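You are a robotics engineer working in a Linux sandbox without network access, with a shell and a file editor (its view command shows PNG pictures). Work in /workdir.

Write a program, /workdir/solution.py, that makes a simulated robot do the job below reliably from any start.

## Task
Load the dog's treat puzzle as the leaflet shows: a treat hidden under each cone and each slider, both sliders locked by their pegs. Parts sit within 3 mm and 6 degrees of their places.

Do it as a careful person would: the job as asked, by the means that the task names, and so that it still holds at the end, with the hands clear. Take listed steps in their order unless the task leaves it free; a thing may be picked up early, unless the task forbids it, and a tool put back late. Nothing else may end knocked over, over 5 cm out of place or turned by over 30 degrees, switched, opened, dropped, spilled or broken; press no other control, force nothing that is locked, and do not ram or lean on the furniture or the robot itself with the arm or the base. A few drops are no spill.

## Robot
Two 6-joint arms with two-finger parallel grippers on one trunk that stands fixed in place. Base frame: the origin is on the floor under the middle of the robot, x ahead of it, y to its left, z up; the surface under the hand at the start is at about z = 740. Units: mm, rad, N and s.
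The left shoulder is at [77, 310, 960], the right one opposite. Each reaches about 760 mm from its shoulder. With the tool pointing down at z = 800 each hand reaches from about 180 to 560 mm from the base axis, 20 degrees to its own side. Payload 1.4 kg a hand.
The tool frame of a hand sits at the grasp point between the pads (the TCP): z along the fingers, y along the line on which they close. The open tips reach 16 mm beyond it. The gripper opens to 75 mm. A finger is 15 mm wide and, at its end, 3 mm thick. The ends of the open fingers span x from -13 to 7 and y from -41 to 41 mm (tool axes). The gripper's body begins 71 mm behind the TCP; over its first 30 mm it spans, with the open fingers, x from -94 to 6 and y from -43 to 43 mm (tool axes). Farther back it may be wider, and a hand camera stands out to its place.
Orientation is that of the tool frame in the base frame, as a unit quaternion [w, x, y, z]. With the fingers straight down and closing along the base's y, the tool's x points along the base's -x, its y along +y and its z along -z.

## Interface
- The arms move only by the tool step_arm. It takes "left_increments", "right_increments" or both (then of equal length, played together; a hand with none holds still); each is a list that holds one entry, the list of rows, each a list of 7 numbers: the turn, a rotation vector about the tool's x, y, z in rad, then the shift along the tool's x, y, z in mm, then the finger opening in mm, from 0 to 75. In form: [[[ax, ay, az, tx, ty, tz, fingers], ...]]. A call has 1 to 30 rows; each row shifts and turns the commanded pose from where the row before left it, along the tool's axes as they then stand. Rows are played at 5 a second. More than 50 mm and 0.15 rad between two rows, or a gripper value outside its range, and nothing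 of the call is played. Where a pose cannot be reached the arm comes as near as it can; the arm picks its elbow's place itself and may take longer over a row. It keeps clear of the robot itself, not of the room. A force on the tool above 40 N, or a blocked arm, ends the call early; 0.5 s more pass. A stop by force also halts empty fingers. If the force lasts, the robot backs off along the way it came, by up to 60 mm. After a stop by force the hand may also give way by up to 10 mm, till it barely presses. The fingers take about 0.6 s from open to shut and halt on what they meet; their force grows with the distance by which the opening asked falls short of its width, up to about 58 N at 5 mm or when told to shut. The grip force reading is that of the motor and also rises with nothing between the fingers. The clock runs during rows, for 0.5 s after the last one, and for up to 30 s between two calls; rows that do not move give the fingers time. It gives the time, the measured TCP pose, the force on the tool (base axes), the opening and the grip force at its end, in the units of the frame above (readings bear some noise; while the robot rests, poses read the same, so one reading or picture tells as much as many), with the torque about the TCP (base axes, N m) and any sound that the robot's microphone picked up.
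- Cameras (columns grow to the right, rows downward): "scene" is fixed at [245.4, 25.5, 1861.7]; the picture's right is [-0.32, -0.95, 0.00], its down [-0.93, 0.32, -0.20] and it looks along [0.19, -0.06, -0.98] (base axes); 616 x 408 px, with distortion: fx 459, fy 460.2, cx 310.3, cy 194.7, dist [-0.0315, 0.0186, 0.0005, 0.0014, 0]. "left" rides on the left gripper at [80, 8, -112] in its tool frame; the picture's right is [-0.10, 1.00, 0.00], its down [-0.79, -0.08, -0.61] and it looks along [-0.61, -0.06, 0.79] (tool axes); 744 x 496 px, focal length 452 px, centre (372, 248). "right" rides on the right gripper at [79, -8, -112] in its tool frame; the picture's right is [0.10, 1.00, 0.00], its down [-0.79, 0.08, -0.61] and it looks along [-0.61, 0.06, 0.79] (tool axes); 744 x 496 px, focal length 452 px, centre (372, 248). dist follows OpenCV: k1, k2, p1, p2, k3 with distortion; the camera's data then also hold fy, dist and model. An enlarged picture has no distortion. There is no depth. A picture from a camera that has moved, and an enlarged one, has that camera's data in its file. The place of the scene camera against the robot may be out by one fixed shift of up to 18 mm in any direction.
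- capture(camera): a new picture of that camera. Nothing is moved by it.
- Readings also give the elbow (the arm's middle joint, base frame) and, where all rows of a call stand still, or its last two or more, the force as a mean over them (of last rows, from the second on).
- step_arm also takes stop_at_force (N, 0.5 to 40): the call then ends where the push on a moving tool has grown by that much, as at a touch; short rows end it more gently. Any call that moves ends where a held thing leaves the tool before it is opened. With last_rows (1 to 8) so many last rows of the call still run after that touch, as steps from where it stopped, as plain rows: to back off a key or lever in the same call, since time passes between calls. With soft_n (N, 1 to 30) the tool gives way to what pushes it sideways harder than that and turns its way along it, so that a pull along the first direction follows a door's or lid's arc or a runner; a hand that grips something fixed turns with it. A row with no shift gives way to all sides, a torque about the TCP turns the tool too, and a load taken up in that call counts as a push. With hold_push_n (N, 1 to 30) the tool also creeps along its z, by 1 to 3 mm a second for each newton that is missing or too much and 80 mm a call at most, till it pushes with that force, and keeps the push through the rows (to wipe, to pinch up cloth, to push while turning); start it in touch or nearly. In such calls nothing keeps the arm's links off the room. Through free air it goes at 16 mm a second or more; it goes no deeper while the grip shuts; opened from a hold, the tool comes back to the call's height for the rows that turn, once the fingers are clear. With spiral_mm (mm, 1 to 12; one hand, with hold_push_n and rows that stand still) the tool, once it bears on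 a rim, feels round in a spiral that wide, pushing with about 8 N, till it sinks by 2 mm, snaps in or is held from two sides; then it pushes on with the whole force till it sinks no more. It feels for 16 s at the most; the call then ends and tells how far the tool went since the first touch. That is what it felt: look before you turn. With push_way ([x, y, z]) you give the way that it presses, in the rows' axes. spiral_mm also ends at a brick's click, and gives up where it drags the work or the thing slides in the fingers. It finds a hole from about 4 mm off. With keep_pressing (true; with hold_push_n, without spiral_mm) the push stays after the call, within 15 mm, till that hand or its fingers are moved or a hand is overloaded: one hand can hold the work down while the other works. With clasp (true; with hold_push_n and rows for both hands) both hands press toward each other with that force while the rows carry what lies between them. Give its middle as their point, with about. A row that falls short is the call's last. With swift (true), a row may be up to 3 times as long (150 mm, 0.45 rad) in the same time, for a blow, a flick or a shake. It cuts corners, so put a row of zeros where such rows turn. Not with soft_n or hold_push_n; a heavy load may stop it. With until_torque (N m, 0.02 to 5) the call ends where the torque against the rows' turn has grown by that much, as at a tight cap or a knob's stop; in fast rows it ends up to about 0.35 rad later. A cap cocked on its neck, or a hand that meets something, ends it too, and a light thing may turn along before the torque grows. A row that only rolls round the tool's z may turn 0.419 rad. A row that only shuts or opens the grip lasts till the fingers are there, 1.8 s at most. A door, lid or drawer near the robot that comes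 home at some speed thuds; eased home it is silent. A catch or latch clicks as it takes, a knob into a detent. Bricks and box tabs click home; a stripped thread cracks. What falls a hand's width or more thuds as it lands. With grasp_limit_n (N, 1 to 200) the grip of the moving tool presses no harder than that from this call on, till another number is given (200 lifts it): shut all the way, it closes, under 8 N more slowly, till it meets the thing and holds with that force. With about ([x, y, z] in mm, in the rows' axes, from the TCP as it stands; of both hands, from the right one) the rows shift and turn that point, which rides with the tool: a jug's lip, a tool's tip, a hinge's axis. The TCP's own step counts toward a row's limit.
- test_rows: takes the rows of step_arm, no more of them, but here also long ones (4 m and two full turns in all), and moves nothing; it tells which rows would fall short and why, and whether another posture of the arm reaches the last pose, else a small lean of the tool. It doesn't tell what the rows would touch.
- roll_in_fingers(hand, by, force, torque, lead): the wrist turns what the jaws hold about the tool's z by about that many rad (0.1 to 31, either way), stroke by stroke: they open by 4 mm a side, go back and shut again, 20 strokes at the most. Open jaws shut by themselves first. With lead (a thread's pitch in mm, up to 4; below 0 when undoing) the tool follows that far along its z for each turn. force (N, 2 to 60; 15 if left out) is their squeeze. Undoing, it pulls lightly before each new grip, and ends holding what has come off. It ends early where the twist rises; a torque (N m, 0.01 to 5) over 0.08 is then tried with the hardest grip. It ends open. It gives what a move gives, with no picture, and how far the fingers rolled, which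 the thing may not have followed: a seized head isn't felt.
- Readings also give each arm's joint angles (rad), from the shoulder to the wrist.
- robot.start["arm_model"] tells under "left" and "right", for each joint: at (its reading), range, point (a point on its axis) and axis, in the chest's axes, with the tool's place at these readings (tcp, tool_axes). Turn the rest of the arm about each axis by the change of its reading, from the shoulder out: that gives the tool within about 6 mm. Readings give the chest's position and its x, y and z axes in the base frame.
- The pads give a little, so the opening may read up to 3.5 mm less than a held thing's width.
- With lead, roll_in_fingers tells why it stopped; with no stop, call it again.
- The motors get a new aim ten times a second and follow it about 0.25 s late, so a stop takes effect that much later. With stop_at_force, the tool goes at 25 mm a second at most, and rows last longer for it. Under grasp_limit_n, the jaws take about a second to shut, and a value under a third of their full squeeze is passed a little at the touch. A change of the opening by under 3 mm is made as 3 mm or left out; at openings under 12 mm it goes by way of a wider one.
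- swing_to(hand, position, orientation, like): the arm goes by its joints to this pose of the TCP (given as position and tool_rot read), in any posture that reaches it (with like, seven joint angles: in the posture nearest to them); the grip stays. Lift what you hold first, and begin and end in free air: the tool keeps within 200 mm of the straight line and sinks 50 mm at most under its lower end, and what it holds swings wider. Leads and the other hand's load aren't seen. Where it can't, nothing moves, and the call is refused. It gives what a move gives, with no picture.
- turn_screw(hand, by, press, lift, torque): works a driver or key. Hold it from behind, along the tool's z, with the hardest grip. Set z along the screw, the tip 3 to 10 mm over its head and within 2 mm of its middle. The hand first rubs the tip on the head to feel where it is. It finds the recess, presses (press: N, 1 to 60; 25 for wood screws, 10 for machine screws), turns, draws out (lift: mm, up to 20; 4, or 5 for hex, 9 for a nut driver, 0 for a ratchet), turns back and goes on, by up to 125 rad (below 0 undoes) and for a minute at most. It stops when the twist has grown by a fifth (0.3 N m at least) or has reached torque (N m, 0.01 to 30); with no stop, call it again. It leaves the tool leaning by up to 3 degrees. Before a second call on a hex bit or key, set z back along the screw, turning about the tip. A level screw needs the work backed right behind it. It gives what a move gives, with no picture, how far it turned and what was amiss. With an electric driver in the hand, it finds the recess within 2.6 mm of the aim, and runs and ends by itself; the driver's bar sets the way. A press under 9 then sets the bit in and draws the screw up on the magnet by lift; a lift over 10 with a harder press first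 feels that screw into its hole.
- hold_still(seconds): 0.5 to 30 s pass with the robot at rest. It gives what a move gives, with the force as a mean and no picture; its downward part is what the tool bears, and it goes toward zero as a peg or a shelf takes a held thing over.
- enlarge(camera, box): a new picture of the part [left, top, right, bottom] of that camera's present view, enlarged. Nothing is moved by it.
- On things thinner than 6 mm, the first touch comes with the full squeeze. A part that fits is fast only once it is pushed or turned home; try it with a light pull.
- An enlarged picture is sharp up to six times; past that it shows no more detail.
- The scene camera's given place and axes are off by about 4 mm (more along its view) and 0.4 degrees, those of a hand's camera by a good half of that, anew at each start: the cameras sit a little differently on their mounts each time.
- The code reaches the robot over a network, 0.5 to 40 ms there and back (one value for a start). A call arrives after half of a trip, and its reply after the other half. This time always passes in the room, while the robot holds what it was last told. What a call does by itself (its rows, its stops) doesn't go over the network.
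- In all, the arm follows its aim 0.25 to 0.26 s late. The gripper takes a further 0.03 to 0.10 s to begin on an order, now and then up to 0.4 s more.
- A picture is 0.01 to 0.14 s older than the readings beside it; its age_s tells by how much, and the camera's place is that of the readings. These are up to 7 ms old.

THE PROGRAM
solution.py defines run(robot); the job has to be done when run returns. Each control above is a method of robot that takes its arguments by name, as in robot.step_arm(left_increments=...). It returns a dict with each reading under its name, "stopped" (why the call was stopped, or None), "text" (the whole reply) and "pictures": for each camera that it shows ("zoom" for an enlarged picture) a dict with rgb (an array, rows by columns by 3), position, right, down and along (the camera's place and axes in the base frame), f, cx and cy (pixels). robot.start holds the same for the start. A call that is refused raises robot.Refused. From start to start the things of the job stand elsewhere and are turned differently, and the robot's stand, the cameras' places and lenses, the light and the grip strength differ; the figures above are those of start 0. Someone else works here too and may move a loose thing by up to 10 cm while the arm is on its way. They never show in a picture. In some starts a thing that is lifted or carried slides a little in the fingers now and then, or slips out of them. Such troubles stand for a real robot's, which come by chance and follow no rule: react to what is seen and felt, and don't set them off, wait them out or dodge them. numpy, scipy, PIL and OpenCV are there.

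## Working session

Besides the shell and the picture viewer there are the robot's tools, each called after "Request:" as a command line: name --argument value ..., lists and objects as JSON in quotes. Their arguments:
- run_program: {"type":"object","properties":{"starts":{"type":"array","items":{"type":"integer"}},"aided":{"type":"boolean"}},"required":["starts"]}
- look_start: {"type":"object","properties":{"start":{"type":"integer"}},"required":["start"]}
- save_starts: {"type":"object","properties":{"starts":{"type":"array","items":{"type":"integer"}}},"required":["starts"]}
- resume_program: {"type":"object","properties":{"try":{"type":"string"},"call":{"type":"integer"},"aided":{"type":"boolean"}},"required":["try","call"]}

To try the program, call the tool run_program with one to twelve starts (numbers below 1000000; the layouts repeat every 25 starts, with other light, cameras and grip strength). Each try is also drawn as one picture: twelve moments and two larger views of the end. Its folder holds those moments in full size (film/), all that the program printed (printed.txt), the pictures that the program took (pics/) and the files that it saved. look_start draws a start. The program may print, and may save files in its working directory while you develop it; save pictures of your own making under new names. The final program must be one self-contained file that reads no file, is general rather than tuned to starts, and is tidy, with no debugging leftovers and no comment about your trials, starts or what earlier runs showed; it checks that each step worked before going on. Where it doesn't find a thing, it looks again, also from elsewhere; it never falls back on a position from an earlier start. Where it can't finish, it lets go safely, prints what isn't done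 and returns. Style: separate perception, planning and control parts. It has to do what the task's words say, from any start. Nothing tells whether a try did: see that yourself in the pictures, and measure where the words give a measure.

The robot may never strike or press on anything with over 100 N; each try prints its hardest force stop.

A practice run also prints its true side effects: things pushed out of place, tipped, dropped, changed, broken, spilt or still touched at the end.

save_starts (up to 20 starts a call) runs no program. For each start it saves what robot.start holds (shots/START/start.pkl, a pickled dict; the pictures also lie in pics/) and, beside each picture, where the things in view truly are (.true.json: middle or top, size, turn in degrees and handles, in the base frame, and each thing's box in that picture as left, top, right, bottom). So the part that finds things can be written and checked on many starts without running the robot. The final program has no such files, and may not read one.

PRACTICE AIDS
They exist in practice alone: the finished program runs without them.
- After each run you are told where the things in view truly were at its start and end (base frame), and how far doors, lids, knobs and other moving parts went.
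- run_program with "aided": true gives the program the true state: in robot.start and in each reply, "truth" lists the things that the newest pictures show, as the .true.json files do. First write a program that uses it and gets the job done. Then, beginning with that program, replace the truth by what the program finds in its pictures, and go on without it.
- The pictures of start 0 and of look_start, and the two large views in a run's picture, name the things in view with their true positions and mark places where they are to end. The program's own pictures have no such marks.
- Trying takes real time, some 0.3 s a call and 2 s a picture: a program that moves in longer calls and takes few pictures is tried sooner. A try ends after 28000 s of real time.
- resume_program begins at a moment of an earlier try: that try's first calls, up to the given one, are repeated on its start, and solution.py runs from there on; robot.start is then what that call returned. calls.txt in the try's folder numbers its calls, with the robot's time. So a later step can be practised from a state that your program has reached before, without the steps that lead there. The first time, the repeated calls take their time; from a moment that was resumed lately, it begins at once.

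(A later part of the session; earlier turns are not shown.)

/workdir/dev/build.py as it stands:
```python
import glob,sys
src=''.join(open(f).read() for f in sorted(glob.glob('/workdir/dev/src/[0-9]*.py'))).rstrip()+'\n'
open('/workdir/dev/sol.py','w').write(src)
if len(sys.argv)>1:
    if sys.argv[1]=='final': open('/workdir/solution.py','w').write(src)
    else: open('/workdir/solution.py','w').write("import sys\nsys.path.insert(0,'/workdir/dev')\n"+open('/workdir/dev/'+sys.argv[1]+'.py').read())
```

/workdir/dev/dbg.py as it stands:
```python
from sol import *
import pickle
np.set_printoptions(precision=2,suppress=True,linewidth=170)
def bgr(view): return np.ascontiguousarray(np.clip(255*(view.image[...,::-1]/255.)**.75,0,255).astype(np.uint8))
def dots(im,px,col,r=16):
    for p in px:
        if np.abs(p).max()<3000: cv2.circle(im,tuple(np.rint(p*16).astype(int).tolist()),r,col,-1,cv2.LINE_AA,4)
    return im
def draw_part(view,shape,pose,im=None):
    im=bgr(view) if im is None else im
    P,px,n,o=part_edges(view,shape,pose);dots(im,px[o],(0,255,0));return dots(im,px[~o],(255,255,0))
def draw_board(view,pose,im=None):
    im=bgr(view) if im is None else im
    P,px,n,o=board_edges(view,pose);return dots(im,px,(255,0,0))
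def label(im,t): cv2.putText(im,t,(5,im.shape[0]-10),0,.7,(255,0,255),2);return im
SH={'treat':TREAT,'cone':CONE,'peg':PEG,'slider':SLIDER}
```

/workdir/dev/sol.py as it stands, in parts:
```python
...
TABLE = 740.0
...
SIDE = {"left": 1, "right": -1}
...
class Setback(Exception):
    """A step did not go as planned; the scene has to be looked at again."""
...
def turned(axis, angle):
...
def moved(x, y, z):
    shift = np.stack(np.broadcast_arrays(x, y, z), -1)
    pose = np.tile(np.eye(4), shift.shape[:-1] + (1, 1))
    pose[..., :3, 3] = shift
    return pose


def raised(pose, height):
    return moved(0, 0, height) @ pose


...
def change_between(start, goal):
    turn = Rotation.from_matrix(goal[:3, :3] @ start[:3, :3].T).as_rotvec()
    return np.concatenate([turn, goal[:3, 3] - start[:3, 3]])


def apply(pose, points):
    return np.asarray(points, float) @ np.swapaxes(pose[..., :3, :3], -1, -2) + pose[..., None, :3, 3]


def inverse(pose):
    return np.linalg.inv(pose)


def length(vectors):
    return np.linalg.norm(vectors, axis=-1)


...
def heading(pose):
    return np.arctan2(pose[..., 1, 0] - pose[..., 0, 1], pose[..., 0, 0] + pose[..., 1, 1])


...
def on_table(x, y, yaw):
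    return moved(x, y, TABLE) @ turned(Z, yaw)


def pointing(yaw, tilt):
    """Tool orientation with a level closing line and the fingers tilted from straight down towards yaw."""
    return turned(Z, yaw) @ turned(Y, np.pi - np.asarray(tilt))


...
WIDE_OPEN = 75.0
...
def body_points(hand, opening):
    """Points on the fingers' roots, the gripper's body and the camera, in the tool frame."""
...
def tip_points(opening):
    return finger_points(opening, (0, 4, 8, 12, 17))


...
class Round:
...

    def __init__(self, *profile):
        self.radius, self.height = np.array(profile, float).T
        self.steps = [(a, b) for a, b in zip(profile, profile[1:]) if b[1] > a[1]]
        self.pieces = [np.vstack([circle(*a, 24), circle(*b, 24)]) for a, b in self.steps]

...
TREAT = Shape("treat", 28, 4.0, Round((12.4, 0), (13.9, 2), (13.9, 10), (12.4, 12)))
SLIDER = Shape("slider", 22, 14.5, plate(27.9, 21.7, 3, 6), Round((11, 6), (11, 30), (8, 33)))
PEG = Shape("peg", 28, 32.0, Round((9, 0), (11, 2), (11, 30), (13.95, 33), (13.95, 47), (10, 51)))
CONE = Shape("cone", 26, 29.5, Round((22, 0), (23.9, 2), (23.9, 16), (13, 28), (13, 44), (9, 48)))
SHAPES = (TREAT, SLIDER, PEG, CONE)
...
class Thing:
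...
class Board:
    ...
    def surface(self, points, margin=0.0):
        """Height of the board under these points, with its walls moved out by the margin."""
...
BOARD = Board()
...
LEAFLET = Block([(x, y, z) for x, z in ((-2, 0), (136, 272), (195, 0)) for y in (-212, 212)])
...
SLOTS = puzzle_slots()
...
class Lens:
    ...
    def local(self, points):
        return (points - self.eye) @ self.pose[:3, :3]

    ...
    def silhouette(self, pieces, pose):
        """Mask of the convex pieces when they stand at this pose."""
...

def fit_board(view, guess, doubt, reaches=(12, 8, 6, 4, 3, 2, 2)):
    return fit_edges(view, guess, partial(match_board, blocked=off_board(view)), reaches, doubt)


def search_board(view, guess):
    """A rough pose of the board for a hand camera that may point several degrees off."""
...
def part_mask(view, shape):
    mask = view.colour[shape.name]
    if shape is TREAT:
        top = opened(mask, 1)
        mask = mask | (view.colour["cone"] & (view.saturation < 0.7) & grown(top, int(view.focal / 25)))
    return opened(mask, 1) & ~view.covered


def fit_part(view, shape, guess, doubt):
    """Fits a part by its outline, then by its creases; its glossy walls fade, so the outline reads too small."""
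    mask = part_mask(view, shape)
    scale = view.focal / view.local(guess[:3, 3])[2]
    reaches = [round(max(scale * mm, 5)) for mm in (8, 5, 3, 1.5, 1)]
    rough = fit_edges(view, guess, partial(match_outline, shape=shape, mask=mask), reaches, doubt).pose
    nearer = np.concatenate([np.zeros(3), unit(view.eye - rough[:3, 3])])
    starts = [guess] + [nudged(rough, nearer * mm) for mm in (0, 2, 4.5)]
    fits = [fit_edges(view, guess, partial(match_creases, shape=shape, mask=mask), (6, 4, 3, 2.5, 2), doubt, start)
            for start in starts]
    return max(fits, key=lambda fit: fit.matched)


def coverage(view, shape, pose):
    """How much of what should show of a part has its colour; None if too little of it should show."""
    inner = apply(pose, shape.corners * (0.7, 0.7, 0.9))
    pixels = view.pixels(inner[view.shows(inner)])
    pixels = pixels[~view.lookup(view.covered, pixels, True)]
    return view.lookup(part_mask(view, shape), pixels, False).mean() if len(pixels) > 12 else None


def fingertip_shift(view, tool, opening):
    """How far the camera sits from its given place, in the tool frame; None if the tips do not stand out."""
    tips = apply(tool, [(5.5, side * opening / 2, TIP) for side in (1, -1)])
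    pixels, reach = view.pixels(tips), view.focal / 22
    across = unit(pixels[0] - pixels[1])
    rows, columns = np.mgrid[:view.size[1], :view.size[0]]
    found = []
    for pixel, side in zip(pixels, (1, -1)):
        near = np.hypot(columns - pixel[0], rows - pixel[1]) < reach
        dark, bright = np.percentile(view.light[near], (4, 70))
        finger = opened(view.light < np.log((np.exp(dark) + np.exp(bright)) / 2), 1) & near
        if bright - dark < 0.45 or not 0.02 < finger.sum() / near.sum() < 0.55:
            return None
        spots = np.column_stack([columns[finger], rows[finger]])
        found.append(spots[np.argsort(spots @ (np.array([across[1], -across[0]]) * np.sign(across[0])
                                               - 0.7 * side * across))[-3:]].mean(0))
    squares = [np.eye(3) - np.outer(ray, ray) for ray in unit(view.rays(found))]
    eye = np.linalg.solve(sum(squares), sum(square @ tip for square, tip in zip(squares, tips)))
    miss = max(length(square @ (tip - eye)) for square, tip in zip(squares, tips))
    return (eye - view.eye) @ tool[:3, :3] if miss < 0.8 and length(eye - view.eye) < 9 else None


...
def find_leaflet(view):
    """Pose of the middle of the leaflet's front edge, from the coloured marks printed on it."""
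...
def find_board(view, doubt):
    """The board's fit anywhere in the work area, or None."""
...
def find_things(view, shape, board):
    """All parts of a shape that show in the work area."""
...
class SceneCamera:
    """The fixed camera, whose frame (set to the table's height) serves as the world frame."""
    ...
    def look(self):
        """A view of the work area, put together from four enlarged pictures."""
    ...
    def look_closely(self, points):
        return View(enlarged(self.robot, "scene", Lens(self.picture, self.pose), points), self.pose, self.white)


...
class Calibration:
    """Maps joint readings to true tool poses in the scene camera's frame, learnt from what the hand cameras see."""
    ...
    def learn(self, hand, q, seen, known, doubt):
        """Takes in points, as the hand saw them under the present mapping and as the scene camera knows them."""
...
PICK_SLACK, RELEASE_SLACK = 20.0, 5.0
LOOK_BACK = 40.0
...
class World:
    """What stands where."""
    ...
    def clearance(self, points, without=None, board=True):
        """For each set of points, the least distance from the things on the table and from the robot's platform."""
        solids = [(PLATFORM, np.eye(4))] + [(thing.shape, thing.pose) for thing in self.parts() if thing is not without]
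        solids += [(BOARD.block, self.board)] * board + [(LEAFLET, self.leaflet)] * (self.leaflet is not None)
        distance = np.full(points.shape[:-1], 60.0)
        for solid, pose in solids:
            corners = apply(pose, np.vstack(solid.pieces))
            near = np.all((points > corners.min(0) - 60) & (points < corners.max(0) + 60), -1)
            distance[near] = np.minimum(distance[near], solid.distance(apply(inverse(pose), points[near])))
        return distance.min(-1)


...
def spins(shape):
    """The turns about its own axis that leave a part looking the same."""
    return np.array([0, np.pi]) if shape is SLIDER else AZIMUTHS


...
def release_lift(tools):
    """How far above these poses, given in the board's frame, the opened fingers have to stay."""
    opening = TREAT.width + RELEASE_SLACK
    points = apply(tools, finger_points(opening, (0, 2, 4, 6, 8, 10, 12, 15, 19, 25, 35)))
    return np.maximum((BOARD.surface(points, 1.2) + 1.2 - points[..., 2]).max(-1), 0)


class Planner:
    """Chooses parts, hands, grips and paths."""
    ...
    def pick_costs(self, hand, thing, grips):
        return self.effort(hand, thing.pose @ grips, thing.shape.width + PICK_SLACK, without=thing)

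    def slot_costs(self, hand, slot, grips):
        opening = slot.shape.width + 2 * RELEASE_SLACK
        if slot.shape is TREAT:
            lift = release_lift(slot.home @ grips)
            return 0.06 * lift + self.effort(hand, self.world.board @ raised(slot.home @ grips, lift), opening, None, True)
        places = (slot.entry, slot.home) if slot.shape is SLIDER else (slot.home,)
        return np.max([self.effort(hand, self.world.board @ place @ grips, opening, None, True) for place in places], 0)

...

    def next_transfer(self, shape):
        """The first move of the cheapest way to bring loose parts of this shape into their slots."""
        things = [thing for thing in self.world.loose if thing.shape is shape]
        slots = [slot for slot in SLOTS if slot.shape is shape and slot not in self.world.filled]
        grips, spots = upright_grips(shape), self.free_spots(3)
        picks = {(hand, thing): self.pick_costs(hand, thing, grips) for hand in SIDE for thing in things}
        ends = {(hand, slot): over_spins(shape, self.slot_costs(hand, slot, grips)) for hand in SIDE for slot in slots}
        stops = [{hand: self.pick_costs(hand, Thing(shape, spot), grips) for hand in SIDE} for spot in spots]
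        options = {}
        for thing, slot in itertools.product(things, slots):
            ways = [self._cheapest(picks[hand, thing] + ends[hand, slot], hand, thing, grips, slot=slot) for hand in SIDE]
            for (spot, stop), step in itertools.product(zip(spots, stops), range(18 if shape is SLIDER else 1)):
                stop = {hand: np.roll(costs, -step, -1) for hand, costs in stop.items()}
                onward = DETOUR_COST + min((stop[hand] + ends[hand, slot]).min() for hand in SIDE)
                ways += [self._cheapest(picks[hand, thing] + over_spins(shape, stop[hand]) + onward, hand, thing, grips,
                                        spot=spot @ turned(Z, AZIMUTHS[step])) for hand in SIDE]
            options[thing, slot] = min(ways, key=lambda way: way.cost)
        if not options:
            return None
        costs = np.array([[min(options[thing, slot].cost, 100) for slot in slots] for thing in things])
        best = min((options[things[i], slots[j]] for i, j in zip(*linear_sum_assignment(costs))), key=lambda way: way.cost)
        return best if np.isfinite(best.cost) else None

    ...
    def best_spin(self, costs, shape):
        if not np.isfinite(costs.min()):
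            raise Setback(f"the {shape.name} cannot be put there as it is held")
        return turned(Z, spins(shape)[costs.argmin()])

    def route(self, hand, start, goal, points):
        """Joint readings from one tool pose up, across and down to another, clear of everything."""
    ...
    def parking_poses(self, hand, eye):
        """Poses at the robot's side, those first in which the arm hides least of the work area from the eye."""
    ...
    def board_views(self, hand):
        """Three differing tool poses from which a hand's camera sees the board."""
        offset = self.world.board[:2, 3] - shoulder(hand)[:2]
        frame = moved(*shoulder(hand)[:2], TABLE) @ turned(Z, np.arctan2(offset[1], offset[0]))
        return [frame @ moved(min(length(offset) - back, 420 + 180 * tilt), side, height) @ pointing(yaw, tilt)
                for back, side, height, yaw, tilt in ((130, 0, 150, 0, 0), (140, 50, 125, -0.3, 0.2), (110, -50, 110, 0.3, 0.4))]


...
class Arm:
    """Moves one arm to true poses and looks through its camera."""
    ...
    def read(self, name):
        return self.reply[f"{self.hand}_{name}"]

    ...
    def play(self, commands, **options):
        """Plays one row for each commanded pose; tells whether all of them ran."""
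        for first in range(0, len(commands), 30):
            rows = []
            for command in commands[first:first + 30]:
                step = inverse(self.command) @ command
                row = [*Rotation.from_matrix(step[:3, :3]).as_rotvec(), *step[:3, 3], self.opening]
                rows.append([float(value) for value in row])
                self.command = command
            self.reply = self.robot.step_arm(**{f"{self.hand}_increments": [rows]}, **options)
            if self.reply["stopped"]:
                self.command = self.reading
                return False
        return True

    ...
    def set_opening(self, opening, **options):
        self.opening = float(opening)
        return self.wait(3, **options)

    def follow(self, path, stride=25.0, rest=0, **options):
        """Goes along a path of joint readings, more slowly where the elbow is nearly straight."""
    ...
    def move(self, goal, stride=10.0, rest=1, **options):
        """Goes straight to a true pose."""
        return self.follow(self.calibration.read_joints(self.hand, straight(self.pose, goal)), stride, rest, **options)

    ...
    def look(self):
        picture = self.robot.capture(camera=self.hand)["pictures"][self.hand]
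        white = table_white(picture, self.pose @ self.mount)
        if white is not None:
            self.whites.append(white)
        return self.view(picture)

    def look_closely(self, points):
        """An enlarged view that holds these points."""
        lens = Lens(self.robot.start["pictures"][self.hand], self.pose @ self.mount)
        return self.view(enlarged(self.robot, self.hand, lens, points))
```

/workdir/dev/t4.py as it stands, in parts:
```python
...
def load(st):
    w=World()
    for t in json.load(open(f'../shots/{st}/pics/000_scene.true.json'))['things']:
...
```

View /workdir/start0/pics/000_scene.png

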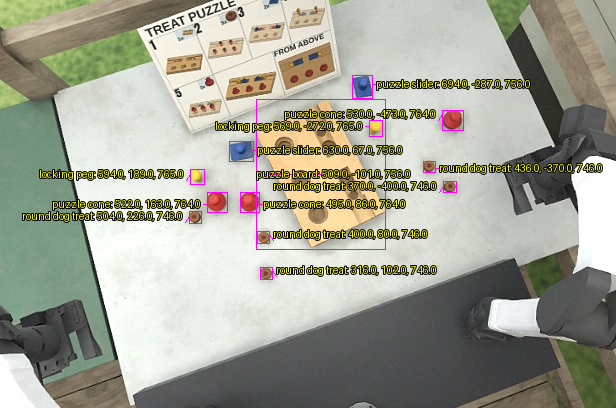

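```bash
cd /workdir && ls runs runs/010_start25 runs/010_start25/pics | head -120; cat runs/010_start25/printed.txt | head -60; python3 -c "
import json
for t in json.load(open('shots/0/pics/000_scene.true.json'))['things']: print(t)
"
```

```text
runs:
002_start0
003_start0
004_start0
005_start2
006_start1
006_start5
006_start9
007_start9
008_start9
009_start25
009_start30
010_start25

runs/010_start25:
b_left0.png
b_left1.png
b_left2.png
b_right0.png
b_right1.png
b_right2.png
calls.txt
film
film.png
log.pkl
pics
printed.txt
solution.py

runs/010_start25/pics:
000_left.json
000_left.png
000_right.json
000_right.png
000_scene.json
000_scene.png
004_scene.json
004_scene.png
005_zoom.json
005_zoom.png
006_zoom.json
006_zoom.png
007_zoom.json
007_zoom.png
008_zoom.json
008_zoom.png
009_zoom.json
009_zoom.png
010_scene.json
010_scene.png
011_scene.json
011_scene.png
012_scene.json
012_scene.png
013_scene.json
013_scene.png
014_scene.json
014_scene.png
018_left.json
018_left.png
021_left.json
021_left.png
023_left.json
023_left.png
027_left.json
027_left.png
028_zoom.json
028_zoom.png
029_zoom.json
029_zoom.png
031_left.json
031_left.png
032_zoom.json
032_zoom.png
034_left.json
034_left.png
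035_zoom.json
035_zoom.png
041_right.json
041_right.png
043_right.json
043_right.png
046_right.json
046_right.png
049_right.json
049_right.png
050_zoom.json
050_zoom.png
051_zoom.json
051_zoom.png
054_right.json
054_right.png
055_zoom.json
055_zoom.png
057_right.json
057_right.png
058_zoom.json
058_zoom.png
064_right.json
064_right.png
065_zoom.json
065_zoom.png
070_right.json
070_right.png
071_zoom.json
071_zoom.png
077_right.json
077_right.png
078_zoom.json
078_zoom.png
083_right.json
083_right.png
084_zoom.json
084_zoom.png
089_right.json
089_right.png
090_zoom.json
090_zoom.png
096_right.json
096_right.png
left 0 248 256 [-0.87  0.17 -3.33 -4.84 -7.93  4.09]
left 1 270 284 [-0.27 -0.21  0.19  1.64  0.38  0.3 ]
left 2 433 465 [ 0.22 -0.12  0.15 -1.68  0.06  0.84]
right 0 351 367 [ 0.41  1.04  0.8  -1.34 -4.08  0.28]
right 1 329 334 [ 0.36  0.04  0.24 -2.48  1.14 -0.39]
right 2 446 461 [ 0.02  0.06  0.02  1.09  0.51 -0.37]
[-0.35  0.13 -0.11  0.56 -0.74 -3.55  0.34  0.22  0.19  0.24  0.08 -0.06 -1.17 -0.66  0.24  0.22 -0.24  0.42 -0.91  0.89  1.02  0.47  0.04  0.12  0.02 -0.22  0.21 -0.88
  2.23  0.51  1.29 -1.62 -0.  ]
treat 61 130 [ 0.09  0.02 -0.    6.68 -0.75 -5.98]
treat 55 127 [ 0.05 -0.09 -0.    5.75  0.12 -3.06]
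treat 69 128 [-0.32 -0.5   0.01  4.67 -0.16  0.63]
peg 69 173 [-0.08 -0.23 -0.04  4.43  3.49 -1.33]
peg 98 184 [-0.02 -0.4  -0.01  3.62  2.74 -0.55]
peg 87 190 [-0.06 -0.47 -0.03  2.01  2.87  1.18]
cone 75 206 [ 0.01  0.08  0.    6.54  0.54 -1.18]
cone 72 217 [-0.01 -0.06 -0.    3.9   0.38  0.42]
cone 114 217 [-0.51 -0.5  -0.03  2.93  1.54  1.64]
slider 162 263 [ 0.29 -0.37 -0.21  6.74  1.01 -0.68]
slider 124 259 [-0.18 -0.08 -0.71  8.27  2.19 -2.41]
slider 124 254 [-0.05 -0.36 -1.3   3.47  1.66  1.01]
0 [[ 0.   0.1  0.8  1.1  1.1  2.3  2.3  3.7  3.8  3.5  1.9  1.9  0.4  0.4 -0.4 -1.8 -2.6 -0.7]
 [ 0.   0.   0.4  0.   0.   0.2  0.2 -0.2 -0.2  0.2 -0.3 -0.3 -0.2 -0.2 -0.1 -0.2 -0.9 -0.5]
 [ 0.   0.   0.9  1.   1.1  1.3  1.3  0.7  0.7  0.8  0.2  0.2 -0.6 -0.6 -0.3 -0.2  0.   1. ]]
1 [[ 1.   1.   0.7  0.7  0.6  1.   0.7  1.1  1.1  0.8  0.9  0.9  0.2  0.6  0.5  0.6  0.6  0.4]
 [ 0.3  0.3  1.2  1.2  1.2  2.1  3.6  4.5  4.5  3.6  3.4  3.4  2.5  1.7  0.6 -0.7 -0.8  0.2]
 [ 0.4  0.4  0.   0.   0.   0.1  0.3  0.8  0.8 -0.2 -0.1 -0.1 -0.4 -0.3 -0.6 -0.8 -0.5 -0.7]]
2 [[ 0.6  0.7  0.7  0.8  0.6  0.6  0.2  0.4  0.5  0.4  0.4  0.4  0.4  0.4  0.4  0.3 -0.1  0.4]
 [ 0.2  0.2  0.2 -0.1  0.3  0.3  0.2 -0.2 -0.2  0.2 -0.2  0.3  0.3  0.1  0.5  0.   0.3  0.2]
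 [ 0.7  0.8  0.8  1.2  1.6  1.6  2.4  3.3  3.4  3.4  3.2  2.8  2.8  2.2  1.6  0.4 -0.9  0.1]]
{'name': 'puzzle board', 'centre': [509.0, -101.0, 756.0], 'size': [320.0, 200.0, 33.0], 'yaw': -173.0, 'tilt': 0, 'foot_top_z': [740.0, 773.0], 'box': [256, 99, 385, 249]}
{'name': 'round dog treat', 'centre': [400.0, 80.0, 746.0], 'size': [28.0, 28.0, 12.0], 'yaw': 7.0, 'tilt': 0, 'foot_top_z': [740.0, 752.0], 'box': [257, 231, 269, 243]}
{'name': 'round dog treat', 'centre': [316.0, 102.0, 746.0], 'size': [28.0, 28.0, 12.0], 'yaw': 156.0, 'tilt': 0, 'foot_top_z': [740.0, 752.0], 'box': [260, 267, 272, 279]}
{'name': 'round dog treat', 'centre': [504.0, 226.0, 746.0], 'size': [28.0, 28.0, 12.0], 'yaw': 102.0, 'tilt': 0, 'foot_top_z': [740.0, 752.0], 'box': [189, 211, 201, 223]}
{'name': 'round dog treat', 'centre': [436.0, -370.0, 746.0], 'size': [28.0, 28.0, 12.0], 'yaw': 73.0, 'tilt': 0, 'foot_top_z': [740.0, 752.0], 'box': [423, 161, 435, 172]}
{'name': 'round dog treat', 'centre': [370.0, -400.0, 746.0], 'size': [28.0, 28.0, 12.0], 'yaw': 121.0, 'tilt': 0, 'foot_top_z': [740.0, 752.0], 'box': [443, 181, 456, 192]}
{'name': 'puzzle cone', 'centre': [495.0, 86.0, 764.0], 'size': [48.0, 48.0, 48.0], 'yaw': 66.0, 'tilt': 0, 'foot_top_z': [740.0, 788.0], 'box': [240, 192, 259, 212]}
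{'name': 'puzzle cone', 'centre': [522.0, 163.0, 764.0], 'size': [48.0, 48.0, 48.0], 'yaw': -75.0, 'tilt': 0, 'foot_top_z': [740.0, 788.0], 'box': [207, 192, 227, 212]}
{'name': 'puzzle cone', 'centre': [530.0, -473.0, 764.0], 'size': [48.0, 48.0, 48.0], 'yaw': 51.0, 'tilt': 0, 'foot_top_z': [740.0, 788.0], 'box': [442, 110, 463, 130]}
{'name': 'puzzle slider', 'centre': [630.0, 67.0, 756.0], 'size': [56.0, 44.0, 33.0], 'yaw': -99.0, 'tilt': 0, 'foot_top_z': [740.0, 773.0], 'box': [229, 141, 253, 161]}
{'name': 'locking peg', 'centre': [594.0, 189.0, 765.0], 'size': [28.0, 28.0, 51.0], 'yaw': -15.0, 'tilt': 0, 'foot_top_z': [740.0, 791.0], 'box': [190, 169, 204, 184]}
{'name': 'puzzle slider', 'centre': [694.0, -287.0, 756.0], 'size': [56.0, 44.0, 33.0], 'yaw': -8.0, 'tilt': 0, 'foot_top_z': [740.0, 773.0], 'box': [352, 75, 372, 98]}
{'name': 'locking peg', 'centre': [569.0, -272.0, 765.0], 'size': [28.0, 28.0, 51.0], 'yaw': -97.0, 'tilt': 0, 'foot_top_z': [740.0, 791.0], 'box': [369, 120, 382, 136]}
```

```bash
cd /workdir/dev && rm -f ds1.pkl ds1b.pkl && python3 - <<'EOF'
import re
s=open('src/30_perception.py').read()
s=s.replace('''def coverage(view, shape, pose):''','''def slide_onto(view, shape, guess, reach):
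    """The guess shifted across the line of sight onto the part's colour, and the share of it that is hit."""
    scale = view.focal / view.local(guess[:3, 3])[2]
    template, mask, margin = view.silhouette(shape.pieces, guess), part_mask(view, shape), int(reach * scale)
    left, top, width, height = cv2.boundingRect(template.astype(np.uint8))
    if width * height < 50:
        return guess, 0.0
    worth = np.pad(np.where(mask, 1, np.where(view.covered, 0, -0.5)).astype(np.float32), margin)
    score = cv2.matchTemplate(worth[top:top + height + 2 * margin, left:left + width + 2 * margin],
                              template[top:top + height, left:left + width].astype(np.float32), cv2.TM_CCORR)
    shift = (np.array(cv2.minMaxLoc(score)[3]) - margin) / scale
    pose = moved(*view.pose[:3, :2] @ shift) @ guess
    outline = view.silhouette(shape.pieces, pose)
    return pose, (outline & mask).sum() / max((outline & ~view.covered).sum(), 0.4 * outline.sum(), 1)


def coverage(view, shape, pose):''')
open('src/30_perception.py','w').write(s)
EOF
cat > src/60_skills.py <<'EOF'
# ---------------------------------------------------------------- control: picking and placing

SQUEEZE = {TREAT: 6, SLIDER: 25, PEG: 25, CONE: 25}


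class Handler:
    """Picks parts up and puts them down with one arm; `held` is the part in the fingers, in the tool frame."""

    def __init__(self, arm, world, planner):
        self.arm, self.hand, self.world, self.planner = arm, arm.hand, world, planner
        self.held = self.board = None

    def travel(self, goal, rest=4):
        arm = self.arm
        points = [body_points(self.hand, arm.read("width")), tip_points(arm.read("width"))]
        if self.held:
            points.append(apply(self.held.pose, self.held.shape.corners[::3]))
        if not arm.follow(self.planner.route(self.hand, arm.pose, goal, np.vstack(points)), rest=rest):
            raise Setback(f"the {self.hand} arm was stopped: {arm.reply['stopped']}")

    def measure(self, shape, guess, doubt):
        """A part's pose from an enlarged picture."""
        view = self.arm.look_closely(apply(guess, shape.corners * 1.2 - (0, 0, 0.1 * shape.height)))
        view.board = self.board
        fit = fit_part(view, shape, guess, doubt)
        if fit.matched < 25:
            raise Setback(f"the {shape.name} is not where it should be")
        return fit.pose

    def sight_board(self, wide):
        """Sets the board's pose as this hand sees it."""
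        view = self.arm.look()
        if wide:
            fit = fit_board(view, search_board(view, self.world.board), [0.04] * 3 + [15] * 3)
        else:
            fit = fit_board(view, self.board, [0.006] * 3 + [1.5] * 3, (6, 4, 3, 2, 2))
        if fit.matched < 40 or fit.share < 0.45:
            raise Setback("the board is not where it should be")
        self.board = fit.pose

    def learn_from_board(self):
        self.arm.calibration.learn(self.hand, self.arm.joints, apply(self.board, BOARD.outline),
                                   apply(self.world.board, BOARD.outline), [2, 2, 0.7])

    def pick(self, thing, grip):
        arm, shape = self.arm, thing.shape
        self.board = None
        arm.set_opening(shape.width + PICK_SLACK)
        self.travel(raised(thing.pose @ grip @ moved(0, 0, -LOOK_BACK), 12), rest=8)
        pose, share = slide_onto(arm.look(), shape, thing.pose, 22)
        if share < 0.5:
            raise Setback(f"the {shape.name} is not where it should be")
        pose = self.measure(shape, pose, [0.015, 0.015, 0.1, 6, 6, 4])
        arm.move(pose @ grip @ moved(0, 0, -LOOK_BACK / 2), rest=5)
        pose = self.measure(shape, pose, [0.01, 0.01, 0.05, 3, 3, 3])
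        for _ in range(3):
            arm.move(pose @ grip, stride=5, rest=4)
            pose = self.measure(shape, pose, [0.01, 0.01, 0.05, 2, 2, 2])
            if length((pose @ grip - arm.pose)[:3, 3]) < 1.3:
                break
        arm.set_opening(0, grasp_limit_n=SQUEEZE[shape])
        self.held = Thing(shape, inverse(arm.pose) @ pose)
        self.held.pose[1, 3] = 0
        self.check_width()
        self.world.loose.remove(thing)
        arm.move(raised(arm.pose, 25), stride=6, rest=2)
        self.check_held()

    def check_width(self):
        shape = self.held.shape
        if not -4.5 < self.arm.read("width") - shape.width < 2.5:
            self.held = None
            raise Setback(f"the {shape.name} is not in the fingers")

    def check_held(self):
        self.check_width()
        tool = self.arm.pose
        self.held.pose = inverse(tool) @ self.measure(self.held.shape, tool @ self.held.pose, [0.03, 0.03, 0.05, 2, 2, 2])

    def tool_for(self, place, height=0.0):
        """The tool pose that brings the held part this high over a place on the board."""
        return self.board @ raised(place, height) @ inverse(self.held.pose)

    def align(self, place, height, tolerance):
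        """Servos the held part to a height over its place."""
        for _ in range(5):
            self.arm.move(self.tool_for(place, height), stride=5, rest=4)
            self.sight_board(wide=False)
            self.check_held()
            miss = (inverse(self.board) @ self.arm.pose @ self.held.pose - raised(place, height))[:3, 3]
            if length(miss[:2]) < tolerance and abs(miss[2]) < 1.5:
                break

    def place(self, slot):
        arm, shape = self.arm, slot.shape
        grips = turned(Z, spins(shape)) @ inverse(self.held.pose)
        spin = self.planner.best_spin(self.planner.slot_costs(self.hand, slot, grips), shape)
        entry, home = slot.entry @ spin, slot.home @ spin
        self.board = self.world.board
        self.travel(self.tool_for(entry, 68 + 20 - entry[2, 3]), rest=6)
        self.sight_board(wide=True)
        self.check_held()
        if shape is TREAT:
            lift = release_lift(home @ inverse(self.held.pose))
            self.align(entry, BOARD.TOP + 6 - entry[2, 3], 1.0)
            self.align(entry, lift, 0.8)
        else:
            self.align(entry, BOARD.TOP + 12 - entry[2, 3], 1.5)
            self.align(entry, slot.rim + 2.5 - entry[2, 3], 0.6)
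            arm.move(self.tool_for(entry, -1.0), stride=2, rest=2)
            self.check_held()
            if shape is SLIDER:
                arm.move(self.tool_for(entry, 0.3), stride=2, rest=2)
                for share in (0.25, 0.5, 0.75, 1.0):
                    arm.move(self.tool_for(entry + share * (home - entry), 0.3), stride=3, rest=2)
                    self.sight_board(wide=False)
                    self.check_held()
        self.release()
        self.world.filled.add(slot)
        self.measure(shape, self.board @ home, [0.05, 0.05, 0.05, 2, 2, 2])

    def release(self):
        arm, shape = self.arm, self.held.shape
        arm.set_opening(shape.width + (1 if shape is TREAT else 2) * RELEASE_SLACK)
        self.held = None
        arm.move(raised(arm.pose, 28), stride=5, rest=2)

    def set_down(self, spot):
        arm, shape = self.arm, self.held.shape
        grips = turned(Z, spins(shape)) @ inverse(self.held.pose)
        spot = spot @ self.planner.best_spin(self.planner.pick_costs(self.hand, Thing(shape, spot), grips), shape)
        self.travel(raised(spot, 25) @ inverse(self.held.pose))
        self.check_held()
        arm.move(raised(spot, -1) @ inverse(self.held.pose), stride=3, rest=2)
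        self.release()
        self.world.loose.append(Thing(shape, spot))


EOF
cat > src/70_job.py <<'EOF'
# ---------------------------------------------------------------- control: the job

class Job:
    """Surveys the table and carries out one transfer at a time until the puzzle is loaded."""

    def __init__(self, robot):
        self.scene, self.world, self.calibration = SceneCamera(robot), World(), Calibration()
        self.planner = Planner(self.world, self.calibration)
        self.handlers = {hand: Handler(Arm(robot, hand, self.calibration), self.world, self.planner) for hand in SIDE}
        self.parked = set()

    def park(self):
        for hand, handler in self.handlers.items():
            if hand not in self.parked:
                handler.travel(self.planner.parking_poses(hand, self.scene.pose[:3, 3])[0], rest=1)
                self.parked.add(hand)

    def survey(self):
        world, view = self.world, self.scene.look()
        world.leaflet = find_leaflet(view)
        if world.leaflet is not None:
            view.covered = view.silhouette(LEAFLET.pieces, world.leaflet)
        fit = find_board(view, [0.005, 0.005, 0.1, 15, 15, 12 if world.board is None else 0.1])
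        if fit is None:
            raise Setback("the board is not to be seen")
        if world.board is None:
            self.scene.pose = raised(self.scene.pose, TABLE - fit.pose[2, 3])
            view.pose = self.scene.pose
        world.board = on_table(*fit.pose[:2, 3], heading(fit.pose))
        things = [thing for shape in SHAPES for thing in find_things(view, shape, world.board)]
        world.loose = [thing for thing in things if BOARD.surface(apply(inverse(world.board), [thing.pose[:3, 3]]))[0] == 0]

    def calibrate(self, hand):
        handler = self.handlers[hand]
        arm = handler.arm
        self.parked.discard(hand)
        handler.travel(moved(340, 250 * SIDE[hand], 900) @ pointing(-0.2 * SIDE[hand], 0))
        arm.look()
        shift = fingertip_shift(arm.look_closely(apply(arm.pose, tip_points(WIDE_OPEN + 10))), arm.pose, arm.read("width"))
        if shift is not None:
            arm.mount = moved(*shift) @ arm.mount
        for pose in self.planner.board_views(hand):
            handler.travel(pose, rest=6)
            handler.sight_board(wide=True)
            handler.learn_from_board()

    def step(self):
        self.park()
        self.survey()
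        for hand in SIDE:
            if not self.calibration.sightings[hand]:
                return self.calibrate(hand)
        shape = next(shape for shape in SHAPES if any(s.shape is shape and s not in self.world.filled for s in SLOTS))
        transfer = self.planner.next_transfer(shape)
        if transfer is None:
            raise Setback(f"no {shape.name} is within reach")
        handler = self.handlers[transfer.hand]
        self.parked.discard(transfer.hand)
        handler.pick(transfer.thing, transfer.grip)
        if transfer.slot:
            handler.place(transfer.slot)
        else:
            handler.set_down(transfer.spot)

    def do(self):
        setbacks = 0
        while len(self.world.filled) < len(SLOTS) and setbacks < 4:
            try:
                self.step()
            except Setback as setback:
                print(setback)
                setbacks += 1
                if any(handler.held for handler in self.handlers.values()):
                    return
        self.park()


def run(robot):
    Job(robot).do()
EOF
python3 - <<'EOF'
s=open('/workdir/dev/src/40_planning.py').read()
s=s.replace("solids += [(BOARD.block, self.board)] * board + [(LEAFLET, self.leaflet)] * (self.leaflet is not None)",
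"""solids += [(solid, pose) for solid, pose in ((BOARD.block, self.board if board else None), (LEAFLET, self.leaflet))
                   if pose is not None]""")
open('/workdir/dev/src/40_planning.py','w').write(s)
EOF
cat > trace.py <<'EOF'
"""debug monkeypatches"""
from dbg import *
import sol,time,os
LOG=open('log.txt','w',buffering=1);N=[0];TR=[None];REC={}
D=np.array([57.3,57.3,57.3,1,1,1])
def log(*a): print(f'[{N[0]}]',*a,file=LOG)
class Proxy:
    def __init__(s,r): s.r=r;s.start=r.start;s.Refused=r.Refused
    def __getattr__(s,name):
        f=getattr(s.r,name)
        def g(**k):
            r=f(**k);N[0]+=1
            if 'truth' in r: TR[0]=r['truth']
            if name=='step_arm':
                h='left' if 'left_increments' in k else 'right';rows=k[h+'_increments'][0]
                o={a:b for a,b in k.items() if 'incr' not in a}
                s.last=f"  step {h[0]} n={len(rows)} t={r['time_s']:.0f} {o or ''} F={np.array(r[h+'_contact_force'])} w={r[h+'_width']} g={r[h+'_grasp_force']}"+(f" STOP {r['stopped']}" if r['stopped'] else '')
                extra=[l for l in r['text'].split('\n') if not l.startswith(('left_','right_','time_s','chest'))]
                if extra: s.last+=' | '+' / '.join(extra)[:300]
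            return r
        return g
def wrap(obj,name,after=None,before=None):
    f=getattr(obj,name)
    def g(*a,**k):
        if before: before(*a,**k)
        r=f(*a,**k)
        if after: after(r,*a,**k)
        return r
    setattr(obj,name,g)
os.makedirs('d',exist_ok=True)
def sv(name,im): cv2.imwrite(f'd/{N[0]:04d}_{name}.jpg',im,[1,88])
def rec(kind,view,**k):
    pickle.dump(dict(kind=kind,n=N[0],pic=view.pic,pose=view.pose,white=view.white,covered=np.packbits(view.covered),board=view.board,**k),open(f'd/{N[0]:04d}_{kind}.pkl','wb'))
def a_view(r,self,picture,pose,white): self.pic={k:picture[k] for k in ('f','cx','cy')};self.pic['png']=cv2.imencode('.png',picture['rgb'])[1];self.white=white
wrap(View,'__init__',a_view)
wrap(Arm,'play',lambda r,s,*a,**k:log(s.robot.last,'lag',(s.reading-s.command)[:3,3],'q',np.degrees(s.joints).round()))
def a_part(f,view,shape,guess,doubt,*a,**k):
    log(f' fit {shape.name} {f.matched}/{f.expected}',change_between(guess,f.pose)*D,'at',f.pose[:3,3]);sv(shape.name,label(draw_part(view,shape,f.pose),str(N[0])));rec('part',view,shape=shape.name,guess=guess,doubt=doubt,fit=f.pose)
wrap(sol,'fit_part',a_part)
def a_board(f,view,guess,doubt,*a,**k):
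    if view.size[0]>800: return
    log(f' fit board {f.matched}/{f.expected}',change_between(guess,f.pose)*D,'sd',np.sqrt(np.diag(f.spread))*D);sv('board',label(draw_board(view,f.pose),str(N[0])));rec('board',view,guess=guess,doubt=doubt,fit=f.pose)
wrap(sol,'fit_board',a_board)
wrap(sol,'slide_onto',lambda r,v,sh,g,*a:log(' slide',(r[0]-g)[:3,3],round(r[1],2)))
wrap(sol,'fingertip_shift',lambda r,v,tool,o:(log(' tips',r),sv('tips',bgr(v)),rec('tips',v,tool=tool,opening=o)))
def tilt(g): return int(round(np.degrees(np.arctan2(-g[2,0],-g[2,2]))))
wrap(Planner,'next_transfer',lambda t,s,*a,**k:log('TRANSFER',t and (t.hand,t.thing.shape.name,t.thing.pose[:3,3],'tilt',tilt(t.grip),t.slot and t.slot.name,round(t.cost,2))))
def a_held(r,s,*a,**k):
    if s.held is None: return
    h=s.held.pose;p=s.arm.pose@h;o=''
    if s.board is not None: b=inverse(s.board)@p;o=f'on board {b[:3,3]} axis {b[:2,2]*57.3} yaw {np.degrees(heading(b)):.1f}'
    log('  held',h[:3,3],'ax',h[:3,2],o)
wrap(Handler,'check_held',a_held)
def truth_on_board():
    T=TR[0] or [];b=[t for t in T if 'board' in t['name']]
    if not b: return
    B=on_table(*b[0]['centre'][:2],np.radians(b[0]['yaw']));o=[]
    for t in T:
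        p=apply(inverse(B),[t['centre']])[0]
        if t is not b[0] and abs(p[0])<170 and abs(p[1])<110: o.append(f"{t['name'].split()[-1]} {p.round(1)} t{t['tilt']}")
    log('  TRUTH board',b[0]['centre'],b[0]['yaw'],'; '.join(o))
def a_survey(r,s,*a,**k):
    w=s.world;log('SURVEY board',w.board[:2,3],np.degrees(heading(w.board)).round(1),[(t.shape.name[0],*t.pose[:2,3].round().astype(int).tolist()) for t in w.loose],'filled',len(w.filled));truth_on_board()
wrap(Job,'survey',a_survey)
wrap(SceneCamera,'look',lambda v,s:(sv('scene',bgr(v)),rec('scene',v)))
for n in ('pick','place','set_down','release','align'): wrap(Handler,n,before=lambda s,*a,n=n,**k:log(n.upper()))
_init=Setback.__init__
def _sb(s,*a): log('SETBACK',*a);_init(s,*a)
Setback.__init__=_sb
EOF
cat > e2.py <<'EOF'
from trace import *
def run(robot):
    sol.run(Proxy(robot))
EOF
mv trace.py trc.py; sed -i 's/from trace/from trc/' e2.py; python3 build.py e2 && python3 -c "import sol"
```

```text
(no output)
```

Request:
run_program --starts '[0]' --aided true

```text
start 0: the program ran to its end; ended at 491 s after 404 calls; force stops 0; side effects: dp slide is still touched; picture: runs/011_start0/film.png
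truly, at the start (base frame, mm): puzzle board middle [509.0, -101.0, 756.0], turned -173.0 degrees; round dog treat middle [400.0, 80.0, 746.0], turned 7.0 degrees; round dog treat middle [316.0, 102.0, 746.0], turned 156.0 degrees; round dog treat middle [504.0, 226.0, 746.0], turned 102.0 degrees; round dog treat middle [436.0, -370.0, 746.0], turned 73.0 degrees; round dog treat middle [370.0, -400.0, 746.0], turned 121.0 degrees; puzzle cone middle [495.0, 86.0, 764.0], turned 66.0 degrees; puzzle cone middle [522.0, 163.0, 764.0], turned -75.0 degrees; puzzle cone middle [530.0, -473.0, 764.0], turned 51.0 degrees; puzzle slider middle [630.0, 67.0, 756.0], turned -99.0 degrees; locking peg middle [594.0, 189.0, 765.0], turned -15.0 degrees; puzzle slider middle [694.0, -287.0, 756.0], turned -8.0 degrees; locking peg middle [569.0, -272.0, 765.0], turned -97.0 degrees
truly, at the end (base frame, mm): puzzle board middle [509.0, -101.0, 756.0], turned -173.0 degrees; round dog treat middle [595.0, -40.0, 754.0], turned 36.0 degrees; round dog treat middle [407.0, -67.0, 754.0], turned 139.0 degrees; round dog treat middle [467.0, -156.0, 754.0], turned 161.0 degrees; round dog treat middle [502.0, -52.0, 754.0], turned 99.0 degrees; puzzle cone middle [495.0, 86.0, 764.0], turned 66.0 degrees; puzzle cone middle [522.0, 163.0, 764.0], turned -75.0 degrees; puzzle cone middle [530.0, -473.0, 764.0], turned 51.0 degrees; puzzle slider middle [391.0, -169.0, 787.0], turned -168.0 degrees; locking peg middle [594.0, 189.0, 765.0], turned -15.0 degrees; puzzle slider middle [567.0, -146.0, 789.0], turned 12.0 degrees; locking peg middle [569.0, -272.0, 765.0], turned -97.0 degrees; puzzle leaflet middle [824.0, -30.0, 873.0], turned -86.0 degrees
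the treat is not where it should be
the board is not where it should be
```

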